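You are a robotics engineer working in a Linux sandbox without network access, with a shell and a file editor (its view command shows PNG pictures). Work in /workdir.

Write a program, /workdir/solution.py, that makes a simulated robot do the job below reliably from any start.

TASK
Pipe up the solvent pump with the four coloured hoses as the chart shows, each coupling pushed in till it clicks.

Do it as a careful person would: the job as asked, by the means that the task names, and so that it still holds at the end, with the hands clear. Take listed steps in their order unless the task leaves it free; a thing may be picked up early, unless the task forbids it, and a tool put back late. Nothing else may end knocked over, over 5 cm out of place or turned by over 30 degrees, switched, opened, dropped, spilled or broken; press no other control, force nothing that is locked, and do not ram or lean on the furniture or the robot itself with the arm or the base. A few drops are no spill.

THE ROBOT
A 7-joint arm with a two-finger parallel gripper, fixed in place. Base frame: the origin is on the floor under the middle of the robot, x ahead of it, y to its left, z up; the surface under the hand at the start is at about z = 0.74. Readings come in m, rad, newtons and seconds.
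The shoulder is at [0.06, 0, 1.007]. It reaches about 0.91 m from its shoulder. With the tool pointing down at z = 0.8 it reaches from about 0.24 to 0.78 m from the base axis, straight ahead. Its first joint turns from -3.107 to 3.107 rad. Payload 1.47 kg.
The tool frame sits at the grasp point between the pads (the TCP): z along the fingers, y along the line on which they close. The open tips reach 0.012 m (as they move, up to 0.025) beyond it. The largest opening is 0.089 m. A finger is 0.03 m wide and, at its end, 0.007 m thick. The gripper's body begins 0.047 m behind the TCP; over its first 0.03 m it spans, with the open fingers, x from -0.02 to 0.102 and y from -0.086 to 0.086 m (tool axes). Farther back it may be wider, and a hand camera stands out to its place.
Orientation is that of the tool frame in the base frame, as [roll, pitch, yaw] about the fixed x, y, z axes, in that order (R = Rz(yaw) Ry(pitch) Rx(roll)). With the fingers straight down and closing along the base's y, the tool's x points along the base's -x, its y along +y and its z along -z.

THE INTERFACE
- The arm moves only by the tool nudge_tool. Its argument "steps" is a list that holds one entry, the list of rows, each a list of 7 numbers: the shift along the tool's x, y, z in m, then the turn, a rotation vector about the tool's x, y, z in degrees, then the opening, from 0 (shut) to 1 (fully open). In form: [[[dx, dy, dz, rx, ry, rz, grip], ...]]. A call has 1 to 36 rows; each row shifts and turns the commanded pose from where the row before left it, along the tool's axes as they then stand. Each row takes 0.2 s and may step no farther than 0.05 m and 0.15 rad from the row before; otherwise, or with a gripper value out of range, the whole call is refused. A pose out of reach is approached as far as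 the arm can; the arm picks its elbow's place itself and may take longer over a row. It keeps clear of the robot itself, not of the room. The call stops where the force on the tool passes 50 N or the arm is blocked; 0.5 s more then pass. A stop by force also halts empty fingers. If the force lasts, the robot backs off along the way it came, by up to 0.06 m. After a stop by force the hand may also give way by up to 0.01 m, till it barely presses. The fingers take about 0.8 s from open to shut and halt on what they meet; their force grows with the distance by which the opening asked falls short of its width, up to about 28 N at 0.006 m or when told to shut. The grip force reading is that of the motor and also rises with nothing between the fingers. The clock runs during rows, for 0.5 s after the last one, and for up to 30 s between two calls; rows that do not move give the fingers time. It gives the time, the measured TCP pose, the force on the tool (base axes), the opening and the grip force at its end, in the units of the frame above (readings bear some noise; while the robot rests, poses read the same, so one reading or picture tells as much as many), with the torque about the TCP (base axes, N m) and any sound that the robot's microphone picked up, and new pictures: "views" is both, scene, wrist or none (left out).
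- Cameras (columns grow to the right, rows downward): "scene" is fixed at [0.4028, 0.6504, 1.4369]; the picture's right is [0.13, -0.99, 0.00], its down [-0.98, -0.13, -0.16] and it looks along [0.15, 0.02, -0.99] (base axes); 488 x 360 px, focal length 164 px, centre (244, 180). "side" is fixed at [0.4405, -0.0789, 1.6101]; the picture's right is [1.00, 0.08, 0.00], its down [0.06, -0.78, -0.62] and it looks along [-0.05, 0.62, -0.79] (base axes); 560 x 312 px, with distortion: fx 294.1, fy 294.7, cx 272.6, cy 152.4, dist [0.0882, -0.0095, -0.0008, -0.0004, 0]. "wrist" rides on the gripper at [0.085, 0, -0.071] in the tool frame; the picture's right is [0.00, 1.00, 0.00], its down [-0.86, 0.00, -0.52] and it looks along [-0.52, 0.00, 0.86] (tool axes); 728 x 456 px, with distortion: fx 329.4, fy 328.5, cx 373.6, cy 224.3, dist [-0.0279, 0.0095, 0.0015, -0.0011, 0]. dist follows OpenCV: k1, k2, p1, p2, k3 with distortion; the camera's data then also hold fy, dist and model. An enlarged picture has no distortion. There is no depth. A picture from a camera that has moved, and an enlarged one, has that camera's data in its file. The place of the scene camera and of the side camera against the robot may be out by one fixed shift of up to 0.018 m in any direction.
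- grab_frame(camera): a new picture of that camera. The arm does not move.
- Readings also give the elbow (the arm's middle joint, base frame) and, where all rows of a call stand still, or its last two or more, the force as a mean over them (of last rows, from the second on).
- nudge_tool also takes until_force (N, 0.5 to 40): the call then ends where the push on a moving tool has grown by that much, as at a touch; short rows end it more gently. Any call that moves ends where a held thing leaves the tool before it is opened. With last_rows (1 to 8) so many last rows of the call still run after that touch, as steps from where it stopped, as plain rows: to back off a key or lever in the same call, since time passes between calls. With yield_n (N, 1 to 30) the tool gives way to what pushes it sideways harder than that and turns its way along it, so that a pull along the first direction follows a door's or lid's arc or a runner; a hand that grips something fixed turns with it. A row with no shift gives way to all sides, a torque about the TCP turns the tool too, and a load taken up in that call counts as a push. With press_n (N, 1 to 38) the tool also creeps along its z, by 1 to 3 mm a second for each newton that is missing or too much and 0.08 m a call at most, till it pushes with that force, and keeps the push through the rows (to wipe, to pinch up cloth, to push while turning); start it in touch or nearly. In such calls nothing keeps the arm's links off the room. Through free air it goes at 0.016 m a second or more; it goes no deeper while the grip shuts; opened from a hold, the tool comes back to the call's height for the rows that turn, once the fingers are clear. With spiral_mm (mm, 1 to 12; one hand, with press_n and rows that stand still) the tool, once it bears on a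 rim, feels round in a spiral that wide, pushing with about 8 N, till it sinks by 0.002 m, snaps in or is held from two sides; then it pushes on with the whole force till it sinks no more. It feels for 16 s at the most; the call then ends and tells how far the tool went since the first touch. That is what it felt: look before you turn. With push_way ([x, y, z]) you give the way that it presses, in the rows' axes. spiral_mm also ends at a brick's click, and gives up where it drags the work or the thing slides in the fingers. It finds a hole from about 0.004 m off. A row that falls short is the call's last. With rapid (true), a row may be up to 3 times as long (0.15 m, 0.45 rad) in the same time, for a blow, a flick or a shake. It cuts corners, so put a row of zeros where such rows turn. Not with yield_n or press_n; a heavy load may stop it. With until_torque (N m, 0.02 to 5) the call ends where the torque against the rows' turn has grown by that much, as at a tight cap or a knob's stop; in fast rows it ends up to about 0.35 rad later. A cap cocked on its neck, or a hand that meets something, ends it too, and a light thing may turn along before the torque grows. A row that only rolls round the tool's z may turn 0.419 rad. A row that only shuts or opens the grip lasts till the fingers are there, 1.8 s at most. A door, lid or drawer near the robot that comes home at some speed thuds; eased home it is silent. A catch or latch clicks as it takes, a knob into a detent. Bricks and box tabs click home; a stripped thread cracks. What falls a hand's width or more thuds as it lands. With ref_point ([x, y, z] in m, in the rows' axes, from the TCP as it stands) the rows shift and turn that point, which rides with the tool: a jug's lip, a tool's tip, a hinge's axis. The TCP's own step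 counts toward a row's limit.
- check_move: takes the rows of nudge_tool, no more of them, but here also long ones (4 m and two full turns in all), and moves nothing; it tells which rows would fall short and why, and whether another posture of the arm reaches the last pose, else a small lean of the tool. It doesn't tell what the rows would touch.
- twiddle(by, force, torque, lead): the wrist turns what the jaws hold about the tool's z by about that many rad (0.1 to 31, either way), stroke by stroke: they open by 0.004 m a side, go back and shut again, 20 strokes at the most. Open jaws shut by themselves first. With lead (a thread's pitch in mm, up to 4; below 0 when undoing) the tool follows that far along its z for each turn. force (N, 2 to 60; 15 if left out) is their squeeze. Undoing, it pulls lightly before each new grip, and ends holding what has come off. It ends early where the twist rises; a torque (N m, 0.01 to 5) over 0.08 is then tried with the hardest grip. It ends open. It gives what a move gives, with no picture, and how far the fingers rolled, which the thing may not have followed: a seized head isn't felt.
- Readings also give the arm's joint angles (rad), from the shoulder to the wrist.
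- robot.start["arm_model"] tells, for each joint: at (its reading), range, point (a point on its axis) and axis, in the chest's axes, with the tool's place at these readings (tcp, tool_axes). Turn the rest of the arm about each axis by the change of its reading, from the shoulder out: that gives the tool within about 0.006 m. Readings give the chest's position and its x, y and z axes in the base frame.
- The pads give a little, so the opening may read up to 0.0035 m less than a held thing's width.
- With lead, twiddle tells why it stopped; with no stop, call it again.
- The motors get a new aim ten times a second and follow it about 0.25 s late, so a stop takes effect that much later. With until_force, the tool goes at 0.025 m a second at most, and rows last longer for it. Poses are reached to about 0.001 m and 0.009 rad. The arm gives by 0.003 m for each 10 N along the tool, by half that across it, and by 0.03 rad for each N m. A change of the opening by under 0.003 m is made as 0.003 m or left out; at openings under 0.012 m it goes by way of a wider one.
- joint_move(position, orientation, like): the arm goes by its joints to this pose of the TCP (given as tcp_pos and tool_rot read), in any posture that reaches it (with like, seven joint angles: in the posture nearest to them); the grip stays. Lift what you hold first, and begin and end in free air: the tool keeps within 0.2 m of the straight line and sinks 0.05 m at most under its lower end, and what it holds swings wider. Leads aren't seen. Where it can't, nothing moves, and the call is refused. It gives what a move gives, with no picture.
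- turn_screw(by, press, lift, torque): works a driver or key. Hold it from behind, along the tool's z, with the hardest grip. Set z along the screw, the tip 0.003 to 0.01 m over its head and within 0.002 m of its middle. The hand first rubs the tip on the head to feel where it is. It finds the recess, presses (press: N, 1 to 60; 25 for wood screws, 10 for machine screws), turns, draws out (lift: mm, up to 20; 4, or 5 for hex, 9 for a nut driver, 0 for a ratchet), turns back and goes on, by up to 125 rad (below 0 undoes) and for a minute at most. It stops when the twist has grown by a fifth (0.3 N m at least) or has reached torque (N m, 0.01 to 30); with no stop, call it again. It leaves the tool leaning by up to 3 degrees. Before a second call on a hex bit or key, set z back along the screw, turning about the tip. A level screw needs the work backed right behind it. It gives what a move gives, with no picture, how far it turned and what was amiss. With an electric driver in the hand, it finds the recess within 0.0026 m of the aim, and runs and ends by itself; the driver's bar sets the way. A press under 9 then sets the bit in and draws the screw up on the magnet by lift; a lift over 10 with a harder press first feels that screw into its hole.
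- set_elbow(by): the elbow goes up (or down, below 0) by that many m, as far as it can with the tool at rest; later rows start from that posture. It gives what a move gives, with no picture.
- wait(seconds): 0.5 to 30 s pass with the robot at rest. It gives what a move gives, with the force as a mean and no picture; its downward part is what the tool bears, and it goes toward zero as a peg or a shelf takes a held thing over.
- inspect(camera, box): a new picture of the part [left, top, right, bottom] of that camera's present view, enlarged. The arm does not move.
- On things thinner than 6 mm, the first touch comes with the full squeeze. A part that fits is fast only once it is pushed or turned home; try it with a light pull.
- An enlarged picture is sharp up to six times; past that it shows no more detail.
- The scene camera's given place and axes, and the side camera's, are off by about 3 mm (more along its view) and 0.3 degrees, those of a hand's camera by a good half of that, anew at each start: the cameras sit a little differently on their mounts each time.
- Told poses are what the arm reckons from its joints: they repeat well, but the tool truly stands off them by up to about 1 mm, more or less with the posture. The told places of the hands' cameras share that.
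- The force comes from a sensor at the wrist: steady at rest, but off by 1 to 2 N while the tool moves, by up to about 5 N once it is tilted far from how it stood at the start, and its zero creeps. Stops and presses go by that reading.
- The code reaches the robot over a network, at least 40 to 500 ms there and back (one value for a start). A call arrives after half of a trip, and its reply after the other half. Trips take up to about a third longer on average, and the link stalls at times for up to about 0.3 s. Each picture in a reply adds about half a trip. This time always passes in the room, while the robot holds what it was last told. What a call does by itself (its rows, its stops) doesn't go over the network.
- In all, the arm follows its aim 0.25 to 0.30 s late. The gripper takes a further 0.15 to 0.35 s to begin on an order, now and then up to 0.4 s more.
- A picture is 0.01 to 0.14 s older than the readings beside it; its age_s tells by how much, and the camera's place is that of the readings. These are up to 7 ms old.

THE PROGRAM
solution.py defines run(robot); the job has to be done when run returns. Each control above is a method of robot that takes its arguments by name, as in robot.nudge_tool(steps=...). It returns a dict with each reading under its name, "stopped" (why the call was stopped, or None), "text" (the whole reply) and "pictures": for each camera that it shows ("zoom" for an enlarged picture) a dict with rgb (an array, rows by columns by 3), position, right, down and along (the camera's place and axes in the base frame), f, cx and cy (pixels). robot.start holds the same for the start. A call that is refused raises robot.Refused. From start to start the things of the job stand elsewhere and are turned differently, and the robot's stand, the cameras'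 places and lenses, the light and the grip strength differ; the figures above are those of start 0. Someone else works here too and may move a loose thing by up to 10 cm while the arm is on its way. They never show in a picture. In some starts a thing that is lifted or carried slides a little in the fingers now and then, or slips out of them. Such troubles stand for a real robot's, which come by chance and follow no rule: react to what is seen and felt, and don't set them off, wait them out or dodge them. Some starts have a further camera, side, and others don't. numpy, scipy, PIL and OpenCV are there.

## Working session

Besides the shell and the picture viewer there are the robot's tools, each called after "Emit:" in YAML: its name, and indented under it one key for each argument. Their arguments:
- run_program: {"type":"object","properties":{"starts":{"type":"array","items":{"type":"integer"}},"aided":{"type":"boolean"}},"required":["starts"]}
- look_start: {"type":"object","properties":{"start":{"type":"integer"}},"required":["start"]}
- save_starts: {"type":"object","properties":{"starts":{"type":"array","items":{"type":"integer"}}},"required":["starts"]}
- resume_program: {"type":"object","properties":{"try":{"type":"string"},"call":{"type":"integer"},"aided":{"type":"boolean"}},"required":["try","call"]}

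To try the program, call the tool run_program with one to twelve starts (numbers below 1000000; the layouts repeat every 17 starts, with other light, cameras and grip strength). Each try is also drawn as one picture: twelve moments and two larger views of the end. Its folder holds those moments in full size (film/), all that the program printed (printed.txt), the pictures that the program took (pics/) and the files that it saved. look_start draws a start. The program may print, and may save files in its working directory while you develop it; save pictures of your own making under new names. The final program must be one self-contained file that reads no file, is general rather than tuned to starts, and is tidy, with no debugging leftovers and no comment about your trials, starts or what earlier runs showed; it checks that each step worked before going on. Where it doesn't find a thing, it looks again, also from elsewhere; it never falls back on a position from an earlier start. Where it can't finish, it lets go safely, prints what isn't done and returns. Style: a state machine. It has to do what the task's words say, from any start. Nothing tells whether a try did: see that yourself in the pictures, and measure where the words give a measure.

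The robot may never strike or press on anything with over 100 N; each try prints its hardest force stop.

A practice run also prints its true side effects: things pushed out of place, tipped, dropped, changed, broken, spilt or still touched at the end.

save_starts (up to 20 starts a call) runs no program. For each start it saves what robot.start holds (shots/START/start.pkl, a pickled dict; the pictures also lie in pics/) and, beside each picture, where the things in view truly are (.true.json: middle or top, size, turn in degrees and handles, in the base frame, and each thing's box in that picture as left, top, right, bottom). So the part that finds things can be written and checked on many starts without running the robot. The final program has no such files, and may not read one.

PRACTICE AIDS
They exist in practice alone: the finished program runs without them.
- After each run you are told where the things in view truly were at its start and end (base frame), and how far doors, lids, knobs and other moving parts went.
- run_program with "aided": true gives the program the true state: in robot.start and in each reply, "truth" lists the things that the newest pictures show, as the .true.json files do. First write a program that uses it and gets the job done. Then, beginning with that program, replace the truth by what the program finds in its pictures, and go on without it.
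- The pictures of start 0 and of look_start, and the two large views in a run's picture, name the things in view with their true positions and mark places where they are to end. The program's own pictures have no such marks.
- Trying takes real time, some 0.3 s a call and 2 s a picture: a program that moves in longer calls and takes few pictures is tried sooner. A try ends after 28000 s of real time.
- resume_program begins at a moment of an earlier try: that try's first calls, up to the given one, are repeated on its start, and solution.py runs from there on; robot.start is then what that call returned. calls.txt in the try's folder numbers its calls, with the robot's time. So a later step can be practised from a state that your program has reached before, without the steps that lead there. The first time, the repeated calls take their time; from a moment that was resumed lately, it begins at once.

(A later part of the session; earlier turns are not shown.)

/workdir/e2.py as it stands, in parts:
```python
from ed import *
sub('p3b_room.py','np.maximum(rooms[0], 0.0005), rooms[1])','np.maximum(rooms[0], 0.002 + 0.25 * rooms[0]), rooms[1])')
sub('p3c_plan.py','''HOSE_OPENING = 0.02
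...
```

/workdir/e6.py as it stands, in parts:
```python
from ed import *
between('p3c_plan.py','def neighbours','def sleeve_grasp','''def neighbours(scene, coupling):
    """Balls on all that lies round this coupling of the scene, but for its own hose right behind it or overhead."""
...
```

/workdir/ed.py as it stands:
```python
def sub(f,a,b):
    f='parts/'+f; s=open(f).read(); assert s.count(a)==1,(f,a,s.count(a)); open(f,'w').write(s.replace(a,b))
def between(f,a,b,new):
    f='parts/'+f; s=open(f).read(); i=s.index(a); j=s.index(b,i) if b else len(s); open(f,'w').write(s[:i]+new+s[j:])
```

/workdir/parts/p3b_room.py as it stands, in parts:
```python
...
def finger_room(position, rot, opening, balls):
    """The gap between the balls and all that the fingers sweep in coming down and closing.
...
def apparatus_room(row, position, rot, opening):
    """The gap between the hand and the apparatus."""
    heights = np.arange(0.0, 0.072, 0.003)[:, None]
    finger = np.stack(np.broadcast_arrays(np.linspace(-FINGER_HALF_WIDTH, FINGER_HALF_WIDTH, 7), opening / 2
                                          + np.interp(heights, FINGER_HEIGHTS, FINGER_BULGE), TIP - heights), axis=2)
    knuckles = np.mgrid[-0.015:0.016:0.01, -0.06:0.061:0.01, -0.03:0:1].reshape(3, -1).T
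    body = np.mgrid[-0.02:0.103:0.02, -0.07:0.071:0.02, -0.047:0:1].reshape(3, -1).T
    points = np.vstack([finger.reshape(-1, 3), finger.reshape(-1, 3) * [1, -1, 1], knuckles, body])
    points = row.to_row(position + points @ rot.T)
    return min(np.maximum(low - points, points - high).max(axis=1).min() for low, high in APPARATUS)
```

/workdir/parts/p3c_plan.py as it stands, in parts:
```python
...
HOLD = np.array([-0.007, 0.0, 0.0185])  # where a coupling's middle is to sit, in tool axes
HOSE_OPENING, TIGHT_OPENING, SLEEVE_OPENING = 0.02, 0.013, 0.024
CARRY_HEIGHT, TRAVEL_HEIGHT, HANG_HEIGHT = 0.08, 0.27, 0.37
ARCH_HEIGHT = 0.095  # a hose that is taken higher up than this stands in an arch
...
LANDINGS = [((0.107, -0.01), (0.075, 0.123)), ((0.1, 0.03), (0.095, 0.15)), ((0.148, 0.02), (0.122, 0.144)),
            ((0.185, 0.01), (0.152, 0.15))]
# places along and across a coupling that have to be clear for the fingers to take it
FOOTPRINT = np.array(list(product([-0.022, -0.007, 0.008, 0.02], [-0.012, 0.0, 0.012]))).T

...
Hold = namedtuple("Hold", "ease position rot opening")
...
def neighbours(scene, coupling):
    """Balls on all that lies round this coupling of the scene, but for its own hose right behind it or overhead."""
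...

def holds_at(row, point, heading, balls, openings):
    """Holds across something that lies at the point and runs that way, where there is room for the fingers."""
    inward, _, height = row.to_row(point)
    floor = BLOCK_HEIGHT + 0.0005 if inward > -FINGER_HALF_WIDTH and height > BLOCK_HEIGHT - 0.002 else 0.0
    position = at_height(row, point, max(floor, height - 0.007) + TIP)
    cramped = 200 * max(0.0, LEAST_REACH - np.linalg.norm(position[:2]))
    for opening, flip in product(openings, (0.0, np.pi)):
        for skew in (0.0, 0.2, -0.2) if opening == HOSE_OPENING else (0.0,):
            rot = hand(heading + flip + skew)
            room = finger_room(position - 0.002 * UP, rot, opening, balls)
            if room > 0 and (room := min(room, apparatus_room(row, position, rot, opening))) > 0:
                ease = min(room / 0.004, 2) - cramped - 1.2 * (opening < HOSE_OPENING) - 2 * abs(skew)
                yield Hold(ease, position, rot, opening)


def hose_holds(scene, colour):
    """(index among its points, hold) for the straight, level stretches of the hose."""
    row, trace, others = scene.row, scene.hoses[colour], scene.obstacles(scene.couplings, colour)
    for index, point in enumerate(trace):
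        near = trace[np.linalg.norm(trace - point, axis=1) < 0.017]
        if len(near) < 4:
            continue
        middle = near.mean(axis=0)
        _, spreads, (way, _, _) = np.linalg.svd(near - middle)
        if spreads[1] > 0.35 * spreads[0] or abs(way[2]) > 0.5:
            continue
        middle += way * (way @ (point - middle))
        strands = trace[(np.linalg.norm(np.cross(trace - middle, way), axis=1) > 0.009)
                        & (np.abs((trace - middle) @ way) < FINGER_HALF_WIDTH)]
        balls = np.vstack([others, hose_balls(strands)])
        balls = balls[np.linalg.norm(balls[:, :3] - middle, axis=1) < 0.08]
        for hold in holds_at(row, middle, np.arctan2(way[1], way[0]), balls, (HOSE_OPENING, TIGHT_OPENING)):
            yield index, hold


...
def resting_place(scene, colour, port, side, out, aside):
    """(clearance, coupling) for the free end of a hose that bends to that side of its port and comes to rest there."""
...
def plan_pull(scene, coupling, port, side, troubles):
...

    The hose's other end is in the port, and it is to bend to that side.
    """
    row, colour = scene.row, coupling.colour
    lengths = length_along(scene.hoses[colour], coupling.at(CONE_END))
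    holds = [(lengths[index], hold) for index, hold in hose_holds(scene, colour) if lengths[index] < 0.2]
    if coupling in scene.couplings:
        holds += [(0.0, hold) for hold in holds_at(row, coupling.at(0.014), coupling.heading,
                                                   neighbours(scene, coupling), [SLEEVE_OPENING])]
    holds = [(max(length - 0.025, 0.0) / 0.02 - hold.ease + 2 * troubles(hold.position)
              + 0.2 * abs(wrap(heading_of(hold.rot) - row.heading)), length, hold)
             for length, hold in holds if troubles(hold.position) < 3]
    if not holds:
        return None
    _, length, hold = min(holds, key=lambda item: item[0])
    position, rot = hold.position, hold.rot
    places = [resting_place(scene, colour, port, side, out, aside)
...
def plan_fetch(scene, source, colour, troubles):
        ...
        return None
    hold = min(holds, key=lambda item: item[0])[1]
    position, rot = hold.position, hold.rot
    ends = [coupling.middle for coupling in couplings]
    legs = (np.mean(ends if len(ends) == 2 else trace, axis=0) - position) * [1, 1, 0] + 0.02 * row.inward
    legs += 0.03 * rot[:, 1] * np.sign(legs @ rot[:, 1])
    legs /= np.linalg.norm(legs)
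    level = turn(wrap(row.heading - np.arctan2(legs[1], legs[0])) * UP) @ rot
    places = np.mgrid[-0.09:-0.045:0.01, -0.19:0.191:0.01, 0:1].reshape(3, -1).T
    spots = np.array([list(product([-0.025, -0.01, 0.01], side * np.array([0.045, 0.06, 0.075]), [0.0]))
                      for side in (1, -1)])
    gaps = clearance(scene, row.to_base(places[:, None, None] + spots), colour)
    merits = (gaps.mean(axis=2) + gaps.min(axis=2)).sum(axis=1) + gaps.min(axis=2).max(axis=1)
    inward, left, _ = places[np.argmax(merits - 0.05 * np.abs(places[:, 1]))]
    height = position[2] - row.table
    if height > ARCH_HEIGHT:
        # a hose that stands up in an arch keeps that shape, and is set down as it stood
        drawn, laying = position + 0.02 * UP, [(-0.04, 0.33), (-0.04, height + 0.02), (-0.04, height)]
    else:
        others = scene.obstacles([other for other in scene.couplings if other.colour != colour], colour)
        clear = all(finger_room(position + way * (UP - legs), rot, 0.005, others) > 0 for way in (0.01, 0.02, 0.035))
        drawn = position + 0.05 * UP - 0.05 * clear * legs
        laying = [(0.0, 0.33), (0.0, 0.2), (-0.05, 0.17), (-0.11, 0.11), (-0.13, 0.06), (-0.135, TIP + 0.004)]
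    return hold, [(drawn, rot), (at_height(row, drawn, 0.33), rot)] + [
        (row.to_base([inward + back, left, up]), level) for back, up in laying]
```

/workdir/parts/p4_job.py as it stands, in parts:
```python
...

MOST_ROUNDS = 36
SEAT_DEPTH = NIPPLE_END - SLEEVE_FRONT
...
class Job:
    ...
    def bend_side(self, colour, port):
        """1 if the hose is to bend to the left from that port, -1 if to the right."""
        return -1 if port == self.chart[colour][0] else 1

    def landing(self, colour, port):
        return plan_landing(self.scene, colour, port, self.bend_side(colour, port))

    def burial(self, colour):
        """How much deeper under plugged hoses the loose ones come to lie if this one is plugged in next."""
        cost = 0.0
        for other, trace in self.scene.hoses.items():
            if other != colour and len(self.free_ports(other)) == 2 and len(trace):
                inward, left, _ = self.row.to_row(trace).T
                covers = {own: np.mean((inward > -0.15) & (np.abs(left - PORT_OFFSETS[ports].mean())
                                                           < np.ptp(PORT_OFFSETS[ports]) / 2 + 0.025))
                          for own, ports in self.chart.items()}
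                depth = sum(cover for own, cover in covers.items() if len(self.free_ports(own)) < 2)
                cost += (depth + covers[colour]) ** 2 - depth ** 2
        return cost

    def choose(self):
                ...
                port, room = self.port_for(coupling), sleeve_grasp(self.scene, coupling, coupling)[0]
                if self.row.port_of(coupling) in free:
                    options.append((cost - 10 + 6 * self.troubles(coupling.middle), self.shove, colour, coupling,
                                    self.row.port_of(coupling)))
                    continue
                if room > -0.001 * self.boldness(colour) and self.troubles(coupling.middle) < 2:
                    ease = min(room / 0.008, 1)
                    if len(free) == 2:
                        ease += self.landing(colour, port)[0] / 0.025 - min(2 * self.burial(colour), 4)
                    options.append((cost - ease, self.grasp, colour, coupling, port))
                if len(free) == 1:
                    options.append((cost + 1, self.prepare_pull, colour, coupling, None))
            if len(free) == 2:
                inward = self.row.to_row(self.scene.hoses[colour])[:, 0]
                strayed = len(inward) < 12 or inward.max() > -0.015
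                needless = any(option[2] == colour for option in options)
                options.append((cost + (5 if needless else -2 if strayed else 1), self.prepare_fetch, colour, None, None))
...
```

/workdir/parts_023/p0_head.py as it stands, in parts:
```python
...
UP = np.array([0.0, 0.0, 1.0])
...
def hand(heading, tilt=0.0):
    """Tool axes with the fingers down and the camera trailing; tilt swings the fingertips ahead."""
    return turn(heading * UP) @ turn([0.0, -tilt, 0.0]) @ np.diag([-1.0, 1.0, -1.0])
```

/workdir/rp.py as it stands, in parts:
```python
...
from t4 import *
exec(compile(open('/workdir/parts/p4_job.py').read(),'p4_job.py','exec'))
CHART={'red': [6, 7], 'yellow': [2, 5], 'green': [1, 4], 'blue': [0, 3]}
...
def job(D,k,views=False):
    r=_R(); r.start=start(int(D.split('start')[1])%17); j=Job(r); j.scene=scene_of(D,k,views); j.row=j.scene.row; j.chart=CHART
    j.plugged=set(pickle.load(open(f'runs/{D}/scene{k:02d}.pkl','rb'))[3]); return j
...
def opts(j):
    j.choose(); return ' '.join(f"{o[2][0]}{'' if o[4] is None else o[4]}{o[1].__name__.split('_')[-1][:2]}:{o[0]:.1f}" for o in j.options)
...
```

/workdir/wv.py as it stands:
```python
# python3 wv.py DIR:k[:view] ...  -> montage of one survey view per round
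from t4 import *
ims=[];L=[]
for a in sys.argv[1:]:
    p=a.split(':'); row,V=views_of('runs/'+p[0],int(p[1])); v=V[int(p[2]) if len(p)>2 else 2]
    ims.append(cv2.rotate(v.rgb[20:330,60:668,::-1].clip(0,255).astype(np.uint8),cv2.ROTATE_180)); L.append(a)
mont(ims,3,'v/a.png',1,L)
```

```bash
cd /workdir; python3 sm.py runs/024_start111 runs/024_start179; Q=1 python3 sm.py runs/024_start128 runs/024_start145 runs/024_start162 runs/024_start196 runs/024_start112 runs/024_start129; grep -h follow runs/024_start1{11,79}/log.txt | head -40
```

```text
== runs/024_start111
#1@34
#2@54 fetch yellow o3.8 z130.7 [74,-158,131]>[-130,-130]
#3@96 grasp green[-82,184,7]h36p-1>1 z27.1 OK16N
#4@148 pull green[-93,-5,9]h-26p-6 o3.8 z26.4 [-181,64,26]>[-148,55]
#5@183 grasp green[-81,-25,8]h-39p-5>4 z32.0 OK14N
#6@238 grasp yellow[-136,-161,8]h-57p-2>5 z26.3 OK16N
#7@291 pull yellow[-64,39,10]h16p9 o0.0 z29.9 [-51,43,30]>[-62,85] MISS
#8@320 pull yellow o0.0 z54.0 [-84,47,55]>[-98,57] MISS
#9@348 pull yellow o4.5 z67.0 [-54,24,68]>[-103,55] !356:4N
#10@380 pull yellow o2.6 z37.8 [-92,10,38]>[-130,34] !389:4N !391:6N
#11@414 pull yellow o20.5 z42.9 [-107,17,35]>[-105,-12] MISS
#12@440 pull yellow o3.8 z29.9 [-92,21,30]>[-141,50] <thud>
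#13@472 pull yellow o7.7 z57.5 [-103,12,56]>[-115,13] MISS
#14@500 grasp blue[-62,-131,8]h5p2>3 z26.1 OK20N
#15@564 grasp blue[-113,159,8]h44p-3>0 z27.7 OK15N
#16@609 grasp red[-140,-32,8]h-34p0>7 z26.1 OK13N
#17@660 grasp red[-122,-83,8]h48p2>6 z26.2 OK16N
#18@721 pull yellow o3.8 z88.3 [-60,-22,89]>[-112,10] !729:7N
#19@746 grasp yellow[-63,-44,11]h-11p-21>2 z34.5 FAIL sh [1. 1.] open 0.0166
#20@773 pull yellow o3.8 z66.4 [-75,22,67]>[-56,77] <pop>
#21@811 fetch yellow o3.8 z48.5 [-84,58,50]>[-225,-130] !828:3N
#22@844 grasp yellow[-185,-171,11]h-109p16>5 z149.4 FAIL sh [0.68 0.76] open 0.0323
#23@872 grasp yellow[-185,-171,11]h-109p15>5 z147.5 FAIL sh [0.68 0.75] open 0.0317
#24@900 fetch yellow o3.8 z25.8 [-150,-115,26]>[-225,-130]
#25@928 grasp yellow[-141,-86,10]h-13p-8>2 z29.1 OK15N
#26@985 pull yellow[-98,6,8]h-17p1 o3.8 z70.0 [-127,2,70]>[-150,-39]
#27@1007 grasp yellow[-83,-34,7]h-0p0>5 !1021:3N z31.5 ALIGNFAIL
#28@1048 pull yellow o20.5 z37.4 [-73,-59,30]>[-96,-55] MISS
#29@1073 pull yellow[-67,-67,10]h1p15 o3.8 z39.0 [-104,11,40]>[-59,-1] !1080:8N
#30@1105 pull yellow[-73,-63,11]h-2p13 o3.8 z44.8 [-104,27,45]>[-63,18] !1113:8N
#31@1137 pull yellow[-71,-55,10]h2p12 o4.5 z44.7 [-112,25,46]>[-53,4] !1144:10N
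#32@1168 pull yellow[-75,-52,10]h-2p12 o4.5 z52.6 [-114,34,54]>[-72,20] <pop> !1178:3N
#33@1201 fetch yellow o4.5 z26.2 [-57,56,25]>[-225,-130]
#34@1228 grasp yellow[-209,-84,9]h37p-1>2 z27.1 OK15N
#35@1284 pull yellow[-128,-68,8]h-42p1 o15.7 z26.4 [-117,-77,27]>[-141,-97]
#36@1311 pull yellow[-115,-69,9]h-32p4 o15.7 z27.3 [-103,-77,28]>[-140,-83]
#37@1339
== runs/024_start179
#1@31
#2@51 fetch yellow o4.1 z131.5 [74,-158,132]>[-130,-130]
#3@93 grasp green[-83,183,8]h35p-3>1 z28.0 OK15N
#4@155 pull green[-72,33,8]h-21p-1 o4.3 z27.1 [-141,58,25]>[-129,30]
#5@191 pull green[-66,-6,10]h-24p-5 grasp yellow[-124,-143,10]h-29p-2>5 z30.7 OK15N
#6@247 pull yellow[-65,38,10]h16p9 o14.9 z29.8 [-51,42,30]>[-48,85]
#7@281 grasp yellow[-60,72,11]h24p22>2 z32.3 FAIL sh [0.59 0.88] open 0.0319
#8@324 pull green[-67,-9,9]h-18p-3 o4.1 z27.2 [-173,60,28]>[-161,79]
#9@354 grasp green[-136,-38,10]h-61p-6>4 z31.8 no33Nd9.9
#10@413 shove green[-17,-38,31]h-1p-2>4 OK8N
#11@444 pull yellow o4.3 z27.7 [-35,2,29]>[-98,48]
#12@475 pull yellow[-56,20,9]h62p-1 o4.3 z87.7 [-46,24,89]>[-46,38]
#13@510 pull yellow[-51,34,9]h80p1 o4.3 z84.1 [-53,29,85]>[-57,40]
#14@542 pull yellow[-52,35,9]h80p-1 o4.3 z29.4 [-79,13,25]>[-95,92]
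#15@573 pull yellow o4.1 z62.4 [-51,59,63]>[-88,42] !584:7N
#16@608 grasp blue[-61,-133,10]h17p6>3 z28.7 no33Nd7.4
#17@660 shove blue[-18,13,30]h-2p5>3 no33Nd8.9
#18@692 shove blue[-18,13,30]h-1p6>3 no34Nd8.8
#19@724 pull yellow !728:3N o19.7 z30.7 [-72,41,25]>[-112,44] MISS
#20@741 pull yellow o4.3 z27.4 [-47,52,25]>[-76,21]
#21@772 grasp blue[-86,158,8]h26p-1>0 z35.1 FAIL sh [0.94 0.92] open 0.0329
#22@799 grasp blue[-87,157,9]h23p2>0 z31.0 OK16N
#23@852 pull blue[-55,129,8]h-9p2 o4.8 z27.1 [-176,171,25]>[-177,176]
#24@890 pull blue[-71,99,8]h-25p-2 o4.3 z27.1 [-170,155,25]>[-178,169]
#25@926 pull blue[-85,109,8]h-21p-2 o19.9 z37.5 [-140,130,25]>[-117,121] MISS
#26@952 pull blue[-85,109,8]h-21p-1 o14.9 z27.0 [-71,104,26]>[-154,55] !964:3N
#27@988 pull blue[-86,107,8]h-22p-2 o4.3 z26.9 [-158,138,25]>[-134,128]
#28@1021 grasp blue[-62,121,26]h-6p5>3 z45.1 FAIL sh [0.97 0.97] open 0.0041
#29@1051 grasp blue[-62,99,11]h-15p-16>3 z30.6 OK25N
#30@1105 pull yellow o4.3 z60.0 [-47,1,61]>[-109,37]
#31@1135 pull yellow o4.1 z49.1 [-80,6,50]>[-107,75] !1146:3N
#32@1170 fetch red o19.9 z102.0 [-220,99,25]>[-225,-140] MISS
#33@1203 pull yellow[-74,29,34]h81p27 o15.6 z57.4 [-72,41,58]>[-50,84]
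#34@1235 fetch red o4.3 z26.8 [-208,-6,25]>[-225,-140]
#35@1272 grasp red[-84,-188,8]h-61p0>6 z26.3 OK16N
#36@1320 grasp red[-79,-269,9]h-24p6>7 z26.4 OK13N
#37@1364
== runs/024_start128
#1@28
#2@45 fetch yellow o4.4 z131.5 [75,-156,133]>[-130,-130]
#4@144 pull green[-72,33,8]h-19p-0 o4.4 z26.3 [-138,57,25]>[-141,10]
#6@235 grasp red[-88,29,8]h-5p1>7 z26.3 !254:5N carry->let_go
#8@319 pull red[-48,-106,8]h8p-4 o14.7 z26.4 [-35,-104,26]>[-47,-74]
#10@412 grasp yellow[-127,-95,8]h11p-2>2 z65.3 FAIL sh [0.69 0.83] open 0.0315
#11@443 grasp yellow[-126,-95,8]h10p-1>2 z65.1 FAIL sh [0.69 0.83] open 0.0319
#12@475 fetch yellow o19.5 z208.6 [-141,-27,92]>[-205,-20] MISS
#13@503 fetch yellow o4.0 z92.5 [-145,-39,94]>[-205,-20]
#15@605 pull yellow o4.0 z70.0 [-101,-29,71]>[-129,-19]
#16@639 grasp yellow[-101,-54,8]h-149p2>5 z26.2 OK34N !679:3N !680:8N <pop>
#17@695 pull yellow o4.0 z63.2 [-50,-115,64]>[-86,-50] !709:3N
#18@727 grasp yellow[-92,-45,20]h101p30>5 z37.7 ALIGNFAIL
#19@767 pull yellow o4.4 z77.8 [-25,-53,80]>[-86,-36]
#20@795 pull yellow o4.0 z75.2 [-62,-55,75]>[-91,-37]
#22@869 fetch blue o4.4 z25.9 [-198,-88,25]>[-211,-20]
#25@1014
== runs/024_start145
#1@20
#2@30 fetch yellow o4.0 z130.4 [74,-158,132]>[-130,-130]
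#4@127 pull green[-95,-4,9]h-29p-6 o4.0 z25.9 [-182,67,25]>[-152,54]
#5@158 pull green[-77,-21,8]h-35p-4 o4.0 z25.8 [-168,64,26]>[-182,91]
#6@187 grasp green[-109,-11,9]h-49p-8>4 z31.2 ALIGNFAIL
#7@236 pull green[-62,-29,8]h-33p-3 o4.4 z29.5 [-110,0,25]>[-132,22]
#9@310 grasp red[-89,36,8]h4p2>7 z26.4 !322:4N carry->let_go
#10@344 grasp red[-89,35,8]h4p1>7 z26.1 !355:5N carry->let_go
#12@435 pull yellow o4.0 z37.9 [-134,119,39]>[-118,-29] !443:3N
#13@464 pull yellow o4.0 z67.8 [-142,96,69]>[-151,-36] !472:4N
#14@486 pull yellow o4.0 z67.9 [-152,85,69]>[-149,-38] !494:5N
#15@516 pull yellow o4.0 z64.8 [-128,95,66]>[-177,-70] !532:3N
#19@680 fetch blue o4.8 z25.9 [-182,-47,25]>[-225,130]
#22@824
== runs/024_start162
#1@31
#2@45 fetch yellow o4.4 z131.6 [74,-156,132]>[-130,-130]
#7@284 fetch yellow o4.1 z51.0 [-151,-60,53]>[-195,-20]
#8@320 fetch blue o20.4 z108.7 [-191,-75,25]>[-195,130] MISS
#10@396 pull yellow[-16,115,14]h102p-14 o4.1 z27.7 [-73,71,28]>[-78,-2] !410:6N
#11@428 pull yellow o4.4 z25.8 [-145,98,25]>[-113,-65]
#12@459 pull yellow o4.1 z65.5 [-123,7,67]>[-156,3]
#14@541 fetch blue o4.4 z25.9 [-185,-46,25]>[-225,-130]
#17@682
== runs/024_start196
#1@28
#2@48 fetch yellow o4.1 z132.1 [74,-161,133]>[-130,-130]
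#5@208 fetch yellow grasp red[-81,22,9]h-12p2>7 z26.7 OK14N
#6@258 pull red[-59,-95,9]h20p-3 o4.1 z26.7 [-161,-142,25]>[-181,-154]
#8@338 fetch yellow o4.1 z114.0 [-9,-46,116]>[-90,-20]
#11@465 fetch blue o20.8 z106.0 [-193,-77,25]>[-225,190] MISS
#12@489 fetch blue o4.3 z26.7 [-193,-63,25]>[-225,190] !502:2N(: the held thing left the tool; t)
#15@636
== runs/024_start112
#1@31 fetch green o1.9 z28.8 [-61,244,25]>[-225,-150] !42:0N(: the held thing left the tool; t)
#3@116 pull red[-103,-129,8]h19p-2 o4.3 z25.2 [-160,-158,25]>[-146,-134]
#7@313 fetch yellow o4.3 z25.6 [-172,-49,25]>[-185,30]
#10@464 fetch green o4.3 z24.8 [-135,232,25]>[-195,190]
#13@616
== runs/024_start129
#1@34 fetch green o4.5 z26.7 [-62,243,25]>[-225,-150]
#5@228 pull red[-103,-129,7]h20p-4 o4.5 z26.2 [-160,-158,25]>[-129,-135] !238:3N
#8@372 pull green[-86,16,7]h2p1 o4.5 z26.3 [-144,14,25]>[-156,41]
#9@406 grasp green[-98,26,7]h-8p1>4 z32.1 FAIL sh [0.94 0.97] open 0.0272
#10@436 pull green[-98,26,8]h-8p0 o4.5 z26.4 [-157,33,25]>[-124,20]
#11@470 pull green o4.5 z27.0 [-116,15,25]>[-170,18]
#13@568 fetch yellow o4.5 z26.4 [-175,-56,25]>[-225,-130]
#14@608 fetch yellow o4.5 z26.7 [-228,-128,25]>[-225,-130]
#17@758
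      follow from green[-81, 184, 8]h35p-3
      follow saw ['green[-79, 186, 12]h35p28', 'green[-81, 184, 8]h35p-2', 'green[-81, 185, 8]h35p-4'] -> green[-81, 185, 8]h35p-4
      follow from green[-80, -24, 8]h-39p-4
      follow saw ['green[-77, -26, 12]h-38p24', 'green[-81, -24, 8]h-39p-3', 'green[-81, -23, 8]h-38p-4'] -> green[-81, -23, 8]h-38p-4
      follow from yellow[-135, -159, 8]h-56p-0
      follow saw ['yellow[-135, -159, 7]h-56p-0', 'yellow[-126, -103, 11]h-45p17', 'yellow[-126, -102, 7]h138p0', 'yellow[-135, -159, 8]h-56p-0', 'yellow[-135, -159, 8]h-56p0'] -> yellow[-135, -159, 8]h-56p0
      follow from red[-139, -31, 8]h-34p0
      follow saw ['red[-139, -30, 8]h-33p-2', 'red[-139, -30, 8]h-33p-2', 'red[-139, -31, 8]h-33p-0'] -> red[-139, -31, 8]h-33p-0
      follow from red[-120, -82, 8]h46p0
      follow saw ['red[-120, -82, 8]h46p-0', 'red[-120, -82, 8]h46p0', 'red[-120, -82, 8]h46p-0'] -> red[-120, -82, 8]h46p-0
      follow from yellow[-62, -43, 11]h-13p-20
      follow saw [] -> yellow[-62, -43, 11]h-13p-20
      follow from yellow[-140, -85, 9]h-13p-10
      follow saw ['yellow[-140, -85, 9]h-13p-10', 'yellow[-140, -85, 9]h-13p-9', 'yellow[-140, -85, 9]h-13p-10'] -> yellow[-140, -85, 9]h-13p-10
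      follow from yellow[-82, -34, 8]h-1p0
      follow saw [] -> yellow[-82, -34, 8]h-1p0
      follow from green[-80, 184, 8]h35p-4
      follow saw ['green[-80, 185, 8]h35p-3', 'green[-80, 185, 8]h35p-5', 'green[-80, 185, 8]h35p-2'] -> green[-80, 185, 8]h35p-2
      follow from yellow[-124, -142, 8]h-27p0
      follow saw ['yellow[-123, -142, 7]h-28p-0', 'yellow[-129, -90, 11]h-3p18', 'yellow[-123, -141, 8]h-27p-0', 'yellow[-123, -141, 8]h-27p-0'] -> yellow[-123, -141, 8]h-27p-0
      follow from yellow[-59, 72, 11]h25p20
      follow saw [] -> yellow[-59, 72, 11]h25p20
      follow from green[-135, -39, 8]h-62p-0
      follow saw ['green[-135, -39, 8]h-61p-3', 'green[-134, -39, 8]h-61p-2', 'green[-134, -39, 8]h-61p-2'] -> green[-134, -39, 8]h-61p-2
```

```bash
cd /workdir && python3 sm.py runs/024_start196 runs/024_start162 | cut -c1-110; python3 wv.py 024_start196:9 024_start196:10 024_start196:11 024_start162:9 024_start162:10 024_start162:13 024_start111:35 024_start111:36 024_start111:37
```

```text
== runs/024_start196
#1@28
#2@48 fetch yellow o4.1 z132.1 [74,-161,133]>[-130,-130]
#3@89 grasp green[-81,186,9]h36p-3>1 z28.0 OK15N
#4@148 grasp green[-173,7,10]h-47p5>4 z25.7 OK18N
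#5@208 fetch yellow grasp red[-81,22,9]h-12p2>7 z26.7 OK14N
#6@258 pull red[-59,-95,9]h20p-3 o4.1 z26.7 [-161,-142,25]>[-181,-154]
#7@285 grasp red[-138,-49,10]h68p-1>6 z26.9 OK14N
#8@338 fetch yellow o4.1 z114.0 [-9,-46,116]>[-90,-20]
#9@368 grasp yellow[-152,-13,18]h147p28>2 z34.7 OK26N
#10@418 grasp yellow[-106,331,19]h77p27>5 z30.8 OK13N
#11@465 fetch blue o20.8 z106.0 [-193,-77,25]>[-225,190] MISS
#12@489 fetch blue o4.3 z26.7 [-193,-63,25]>[-225,190] !502:2N(: the held thing left the tool; t)
#13@526 grasp blue[-129,163,10]h3p4>3 z26.4 OK14N
#14@587 grasp blue[-88,156,10]h35p1>0 z25.6 OK15N
#15@636
== runs/024_start162
#1@31
#2@45 fetch yellow o4.4 z131.6 [74,-156,132]>[-130,-130]
#3@85 grasp red[-85,126,8]h-8p2>6 z26.3 OK14N
#4@140 grasp red[-81,-268,8]h-27p3>7 z26.6 OK16N
#5@185 grasp green[-72,110,7]h25p1>4 z25.9 OK14N
#6@235 grasp green[-60,97,8]h25p2>1 z25.9 OK17N
#7@284 fetch yellow o4.1 z51.0 [-151,-60,53]>[-195,-20]
#8@320 fetch blue o20.4 z108.7 [-191,-75,25]>[-195,130] MISS
#9@344 grasp yellow[-160,-37,11]h7p-20>2 z34.8 OK13N
#10@396 pull yellow[-16,115,14]h102p-14 o4.1 z27.7 [-73,71,28]>[-78,-2] !410:6N
#11@428 pull yellow o4.4 z25.8 [-145,98,25]>[-113,-65]
#12@459 pull yellow o4.1 z65.5 [-123,7,67]>[-156,3]
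#13@494 grasp yellow[-76,21,8]h22p2>5 z26.3 OK16N
#14@541 fetch blue o4.4 z25.9 [-185,-46,25]>[-225,-130]
#15@579 grasp blue[-87,-178,9]h8p-2>3 z27.9 OK13N
#16@643 grasp blue[-122,167,7]h50p-0>0 z26.2 OK13N
#17@682
```

View /workdir/v/a.png

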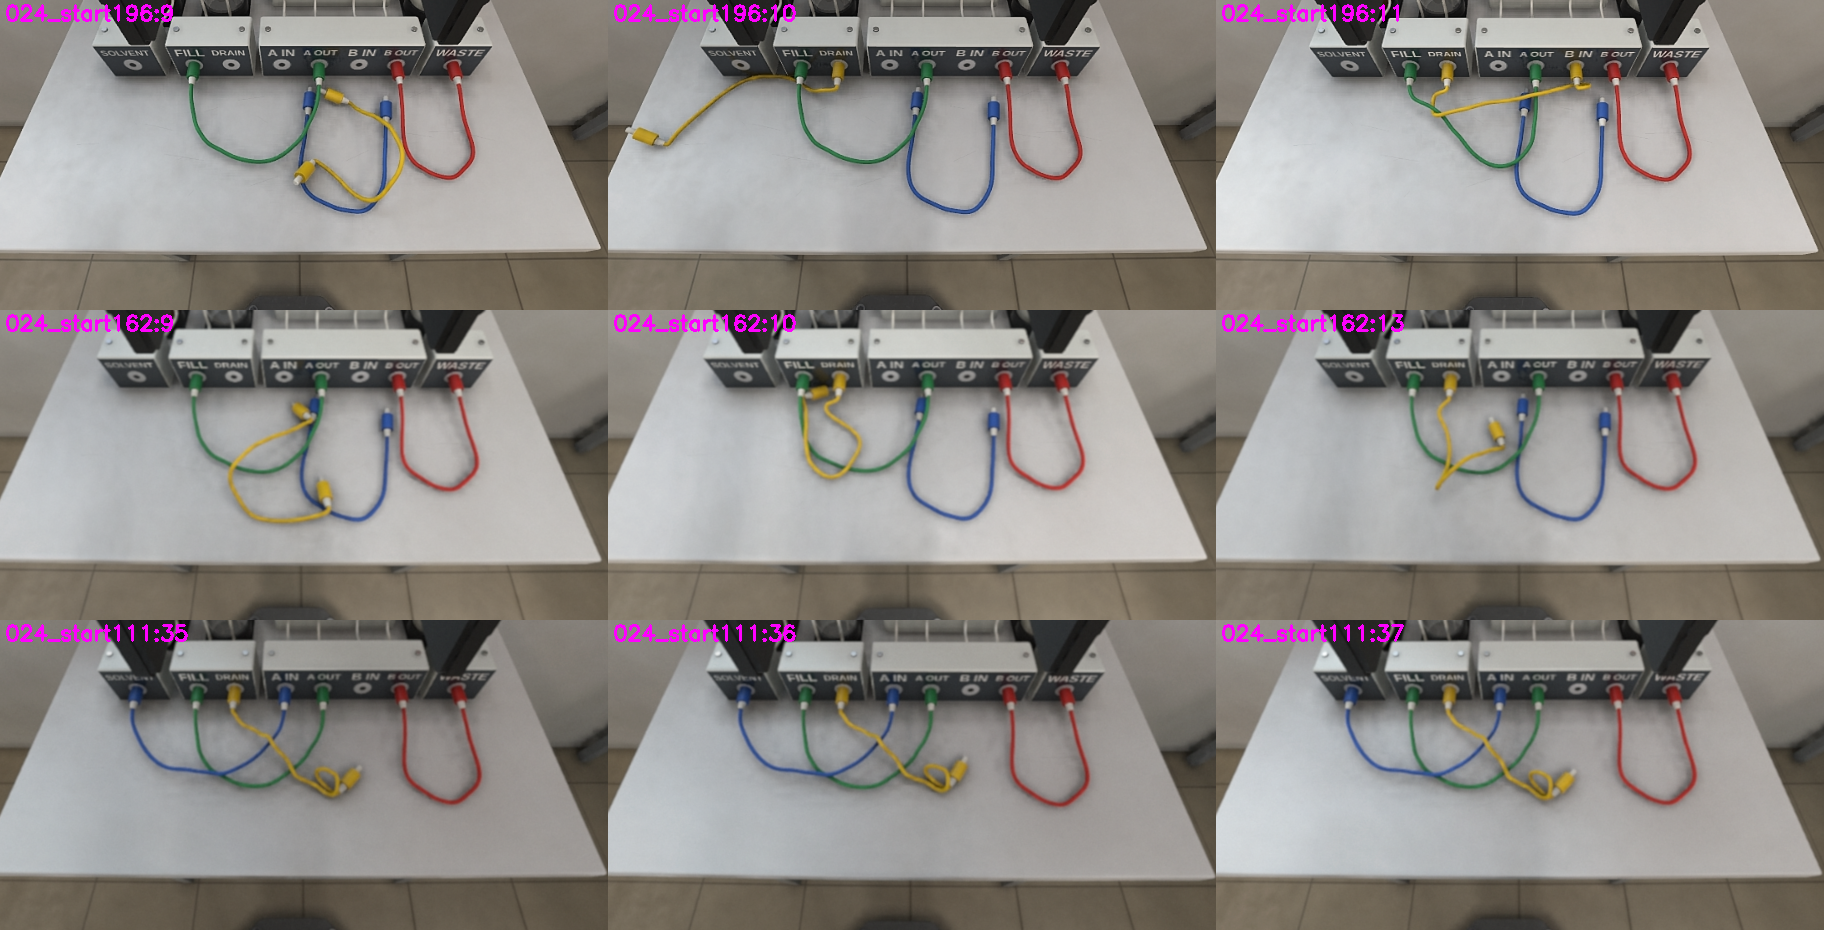

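```bash
cd /workdir && cp -r parts parts_024 && python3 - <<'E'
from ed import *
sub('p3b_room.py','-0.06:0.061:0.01,','-0.063:0.064:0.0105,')
sub('p3c_plan.py','''HOSE_OPENING, TIGHT_OPENING, SLEEVE_OPENING = 0.02, 0.013, 0.024
''','''HOSE_OPENING, SLEEVE_OPENING = 0.02, 0.024
# ways to take a hose: the opening, how far the hand is turned off the hose's run, and how unsure such a grip is
HOSE_GRIPS = [(HOSE_OPENING, 0.0, 0.0), (HOSE_OPENING, 0.2, 0.4), (HOSE_OPENING, -0.2, 0.4), (0.013, 0.0, 1.2),
              (0.03, 0.55, 1.5), (0.03, -0.55, 1.5)]
''')
sub('p3c_plan.py','def holds_at(row, point, heading, balls, openings):','def holds_at(row, point, heading, balls, grips):')
between('p3c_plan.py','    for opening, flip in product(openings','def hose_holds(','''    for (opening, skew, doubt), flip in product(grips, (0.0, np.pi)):
        rot = hand(heading + flip + skew)
        room = finger_room(position - 0.002 * UP, rot, opening, balls)
        if room > 0 and (room := min(room, apparatus_room(row, position, rot, opening))) > 0:
            yield Hold(min(room / 0.004, 2) - cramped - doubt, position, rot, opening)


''')
sub('p3c_plan.py','balls, (HOSE_OPENING, TIGHT_OPENING)):','balls, HOSE_GRIPS):')
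sub('p3c_plan.py','neighbours(scene, coupling), [SLEEVE_OPENING])]','neighbours(scene, coupling), [(SLEEVE_OPENING, 0.0, 0.0)])]')
sub('p3c_plan.py','''            ((0.185, 0.01), (0.152, 0.15))]
''','''            ((0.185, 0.01), (0.152, 0.15))]
ARCH_LANDING = (0.064, 0.13)  # an arch is stiff, and its free coupling comes along to the ports
''')
sub('p3c_plan.py','''    places = np.mgrid[-0.09:-0.045:0.01, -0.19:0.191:0.01, 0:1].reshape(3, -1).T
''','''    height = position[2] - row.table
    span = 0.27 if height > ARCH_HEIGHT else 0.19
    places = np.mgrid[-0.09:-0.045:0.01, -span:span + 0.001:0.01, 0:1].reshape(3, -1).T
''')
sub('p3c_plan.py','''    height = position[2] - row.table
    if height > ARCH_HEIGHT:''','''    if height > ARCH_HEIGHT:''')
sub('p4_job.py','MOST_ROUNDS = 36','MOST_ROUNDS = 60')
sub('p4_job.py','''    def burial(self, colour):''','''    def outlook(self, colour, port):
        """How well the free coupling will lie once the hose's other end is in that port; 1 or so is well."""
        if np.max(self.scene.hoses[colour][:, 2], initial=0.0) < self.row.table + ARCH_HEIGHT:
            return 40 * self.landing(colour, port)[0]
        return 160 * resting_place(self.scene, colour, port, self.bend_side(colour, port), *ARCH_LANDING)[0] - 3.5

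    def burial(self, colour):''')
sub('p4_job.py','ease += self.landing(colour, port)[0] / 0.025 - min','ease += self.outlook(colour, port) - min')
E
python3 t14.py 023_start61:1:green 023_start66:1:green 024_start111:2:yellow; python3 - <<'E'
from rp import *
for D,k in [('024_start111',6),('024_start179',5),('023_start94',6),('024_start196',8),('024_start128',10),('024_start145',11)]:
    print(D,k,opts(job(D,k)))
E
Q=1 python3 sm.py runs/023_start66
```

```text
023_start61:1:green take_hose None (0.5, 0.03, [[-50, 208, 25], [-75, 165, 75], [-75, 165, 330], [-90, -150, 330], [-90, -150, 200], [-140, -150, 170], [-200, -150, 110], [-220, -150, 60], [-225, -150, 29]])
023_start66:1:green take_hose None (1.6, 0.02, [[-55, 186, 25], [-81, 143, 75], [-81, 143, 330], [-90, 0, 330], [-90, 0, 200], [-140, 0, 170], [-200, 0, 110], [-220, 0, 60], [-225, 0, 29]])
024_start111:2:yellow look_behind None None
024_start111 6 y5gr:-0.3 rfe:1.0 b3gr:2.6 yfe:5.0 bfe:8.0
024_start179 5 gpu:-5.0 y5gr:-0.5 rfe:1.0 b3gr:1.8 yfe:5.0 bfe:8.0
023_start94 6 y5gr:0.1 r7gr:2.1 b3gr:2.7 yfe:5.0 bfe:5.0 rfe:8.0
024_start196 8 yfe:-2.0 bfe:4.0
024_start128 10 y2gr:-0.0 bfe:4.0 yfe:5.0
024_start145 11 r7gr:-0.8 y2gr:0.1 y5gr:0.3 bfe:4.0 rfe:5.0 yfe:5.0
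== runs/023_start66
#1@26 fetch green o4.8 z26.5 [-55,186,25]>[-225,0]
#2@64 grasp red[-38,118,8]h7p3>7 z26.5 no35Nd7.7
#3@114 shove red[-16,-226,29]h2p6>7 no36Nd7.2
#4@145 shove red[-16,-225,29]h0p6>7 no34Nd6.7
#5@176 shove red[-16,-225,29]h2p5>7 no33Nd7.1
#6@207 shove red[-16,-226,29]h2p6>7 no36Nd7.5
#7@238 shove red[-16,-225,29]h0p7>7 no33Nd6.4
#8@278 shove red[-17,-225,29]h-0p6>7 no34Nd6.4
#9@316 shove red[-16,-225,29]h2p6>7 no34Nd6.7
#10@354 shove red[-16,-226,29]h3p6>7 OK26N
#11@391 grasp red[-70,-86,9]h25p0>6 z35.4 FAIL sh [1. 1.] open 0.0315
#14@518 grasp red[-70,-86,9]h26p1>6 z35.7 FAIL sh [1. 1.] open 0.0328
#15@541 pull red[-70,-86,8]h26p-0 o4.0 z31.9 [-142,-227,33]>[-131,-226]
#16@568 pull red[-73,-91,8]h30p-0 o4.0 z38.5 [-168,-190,39]>[-170,-199]
#18@637 grasp blue[-116,160,9]h45p2>0 z26.3 OK15N !670:3N
#19@687 pull red[-80,-84,9]h39p1 o15.5 z26.8 [-70,-75,27]>[-100,-71]
#23@865
```

View /workdir/v/a.png

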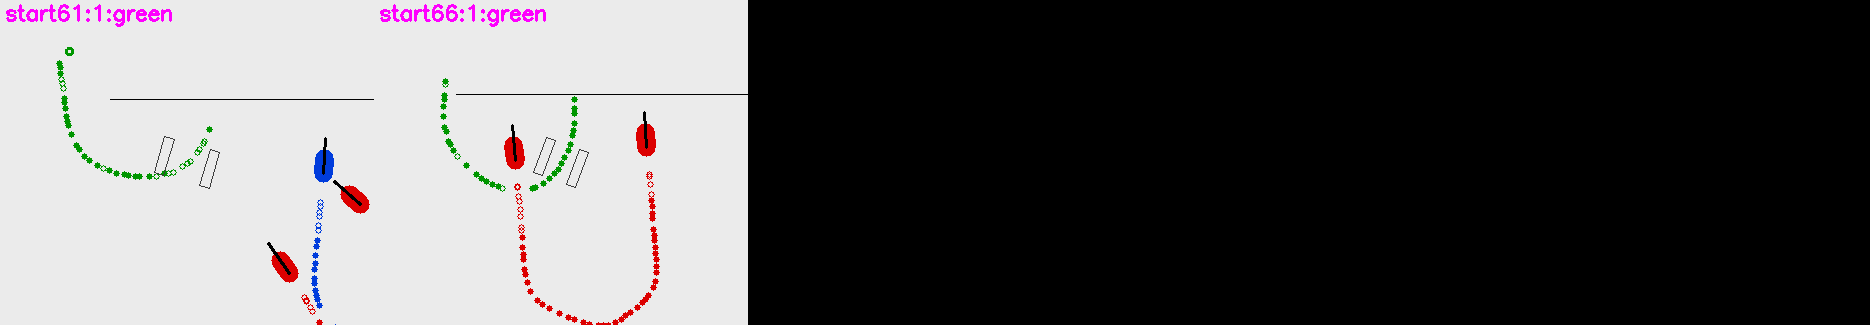

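```bash
cd /workdir && grep -E "grasp:|align:|push:|shove:" runs/023_start66/log.txt | head -11 | cut -c1-420; echo; grep -hE -B2 "push:  " runs/02[34]_start*/log.txt | grep -E -B2 "push:.*/3[0-9]\(" | grep -v "^--" | cut -c1-400
```

```text
[75 t163 r212] grasp:  sh [1. 1.] open 0.0147 z 26.5 held (array([-7.3, -0. , 18.9]), 0.0) -> carry
[88 t210 r289] align:  sh [0.95, 0.95, 0.45, 0.36, 0.18] held [-6.9  0.1 18.1] -> push
[101 t227 r322] push:  2.8/2(-0,-0) 4.1/5(-0,-0) 4.4/5(-0,2) 4.6/7(-1,3) 5.6/10(-0,1) 5.8/14(-1,0) 6.1/20(-1,-1) 6.3/24(-0,-2) 6.9/28(-0,-2) 7.1/31(-0,-2) 7.7/35(0,-2) 7.7/-1(-2,2) off [2.7 0.6] -> let_go
[132 t291 r396] shove:  -2.8/1(0,-0) 2.0/0(1,-0) 4.3/0(0,-0) 5.2/3(1,-0) 5.5/7(0,-1) 5.7/12(0,-1) 5.9/15(-0,-1) 6.1/19(0,-2) 6.4/23(0,-2) 6.6/27(-0,-2) 6.9/31(-0,-3) 7.2/36(0,-3) 5.1/0(0,-0) off [ 0.5 -0.7] -> let_go
[163 t352 r458] shove:  -3.2/-0(0,-0) 1.1/-0(0,0) 3.5/-0(0,-0) 5.2/1(-0,-0) 5.5/6(-0,-1) 5.8/11(0,-2) 6.1/15(0,-1) 6.2/19(-0,-1) 6.1/23(0,-2) 6.3/27(-1,-2) 6.4/29(0,-2) 6.7/34(0,-2) 4.7/-0(0,-0) off [-0.3  0.3] -> let_go
[194 t410 r522] shove:  -3.0/0(-0,0) 2.1/0(0,0) 4.4/0(0,-0) 6.1/1(-0,-0) 6.2/5(0,-0) 6.3/9(-1,-1) 6.5/13(-1,-2) 6.6/17(-0,-1) 6.8/21(-1,-1) 6.8/26(-0,-2) 7.1/29(-0,-2) 7.0/33(-1,-2) 4.7/0(0,0) off [-0.5 -0.3] -> let_go
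[225 t471 r586] shove:  -3.9/-0(0,0) 3.0/-0(0,0) 5.0/0(0,0) 6.5/2(0,-1) 6.3/7(0,-1) 6.4/11(0,-1) 6.7/15(-0,-1) 7.0/19(-0,-1) 7.0/23(0,-1) 7.2/27(-0,-2) 7.3/31(-0,-2) 7.5/36(0,-3) 5.2/0(0,-0) off [-0.   0.1] -> let_go
[255 t532 r655] shove:  -3.0/0(0,0) -4.9/0(0,0) 2.5/0(-0,1) 4.4/0(0,0) 5.2/3(1,-1) 5.6/8(0,-1) 5.7/11(1,-1) 5.6/16(0,-2) 5.9/20(0,-1) 6.0/25(-0,-2) 6.2/29(-0,-1) 6.4/33(0,-2) 3.6/0(0,0) off [-0.  -0.7] -> let_go
[300 t620 r743] shove:  -3.0/-0(0,0) 1.6/0(0,0) 4.0/0(0,0) 5.2/2(1,-1) 5.3/5(0,-0) 5.7/11(0,-2) 5.7/13(-1,-1) 5.7/17(-0,-1) 6.0/21(-1,-1) 6.2/26(-1,-1) 6.4/29(-1,-2) 6.4/34(-2,-2) 4.3/0(0,-0) off [-0.9  0.7] -> let_go
[338 t696 r827] shove:  -4.0/0(0,-0) 2.1/0(0,-0) 4.5/-0(1,-0) 5.2/3(0,-0) 5.4/7(-0,-1) 5.6/11(-0,-2) 5.8/15(-1,-2) 6.0/18(-1,-1) 6.1/23(-1,-2) 6.3/26(-2,-2) 6.3/31(-2,-3) 6.7/34(-2,-2) 4.3/0(0,-0) off [-0.6 -0.4] -> let_go
[375 t770 r952] shove: snap -3.1/0(0,-0) -4.0/0(0,0) 2.1/0(-0,0) 4.6/0(0,0) 5.7/3(0,0) 5.8/7(0,-1) 5.9/11(-0,-1) 6.2/15(-1,-2) 6.3/19(-1,-1) 6.7/23(-1,-2) 6.9/26(-1,-2) 11.2/22(-1,-2) 8.3/-0(-0,-0) off [-1.1  1.9] -> let_go

[75 t163 r212] grasp:  sh [1. 1.] open 0.0147 z 26.5 held (array([-7.3, -0. , 18.9]), 0.0) -> carry
[88 t210 r289] align:  sh [0.95, 0.95, 0.45, 0.36, 0.18] held [-6.9  0.1 18.1] -> push
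[101 t227 r322] push:  2.8/2(-0,-0) 4.1/5(-0,-0) 4.4/5(-0,2) 4.6/7(-1,3) 5.6/10(-0,1) 5.8/14(-1,0) 6.1/20(-1,-1) 6.3/24(-0,-2) 6.9/28(-0,-2) 7.1/31(-0,-2) 7.7/35(0,-2) 7.7/-1(-2,2) off [2.7 0.6] -> let_go
[1049 t2372 r3057] grasp:  sh [0.92 0.94] open 0.0149 z 27.3 held (array([-7.3, -0. , 18.5]), 0.0) -> carry
[1058 t2384 r3085] align:  sh [0.77, 0.59, 0.73, 0.32, 0.55] held [-7.1  0.  17.9] -> push
[1071 t2403 r3127] push:  2.0/2(-1,-1) 3.1/4(-1,-1) 5.0/5(0,1) 6.0/8(-1,-0) 6.6/11(-1,1) 7.0/15(-2,-0) 7.3/20(-3,0) 7.6/24(-2,-1) 9.1/26(-1,1) 10.0/27(-1,-0) 10.1/35(-3,-2) 8.9/3(-2,-2) off [0.5 1.6] -> let_go
[374 t783 r1087] grasp:  sh [0.83 0.83] open 0.0149 z 31.8 held (array([-7.1, -0. , 23.5]), 0.01) -> carry
[383 t794 r1111] align:  sh [0.68, 0.68, 0.45, 0.27, 0.32] held [-5.3 -0.1 21.7] -> push
[396 t812 r1147] push:  2.7/2(1,-1) 3.7/4(0,-0) 4.4/6(0,1) 6.2/7(0,1) 7.1/10(1,-1) 7.5/13(-0,-0) 8.3/17(0,-2) 9.5/18(0,-0) 9.6/21(1,0) 9.7/27(2,-2) 9.9/33(1,-3) 9.5/3(0,-3) off [-0.1  1.9] -> let_go
[618 t1316 r1827] grasp:  sh [1.   0.92] open 0.0149 z 28.7 held (array([-6.5, -0. , 18.6]), -0.0) -> carry
[631 t1362 r1930] align:  sh [0.68, 0.55, 0.68, 0.27, 0.68] held [-8.3 -0.1 18.5] -> push
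[645 t1380 r1970] push:  0.6/3(0,-1) 1.4/5(-0,-3) 2.8/7(0,-1) 4.3/7(0,1) 4.7/10(-1,-1) 5.5/13(-0,-0) 5.7/16(-0,-2) 6.0/20(-1,-1) 6.2/24(-1,-2) 6.3/28(-1,-1) 7.3/29(-0,0) 7.4/33(-1,-2) 5.7/6(-0,-2) off [-0.4  0.6] -> let_go
```

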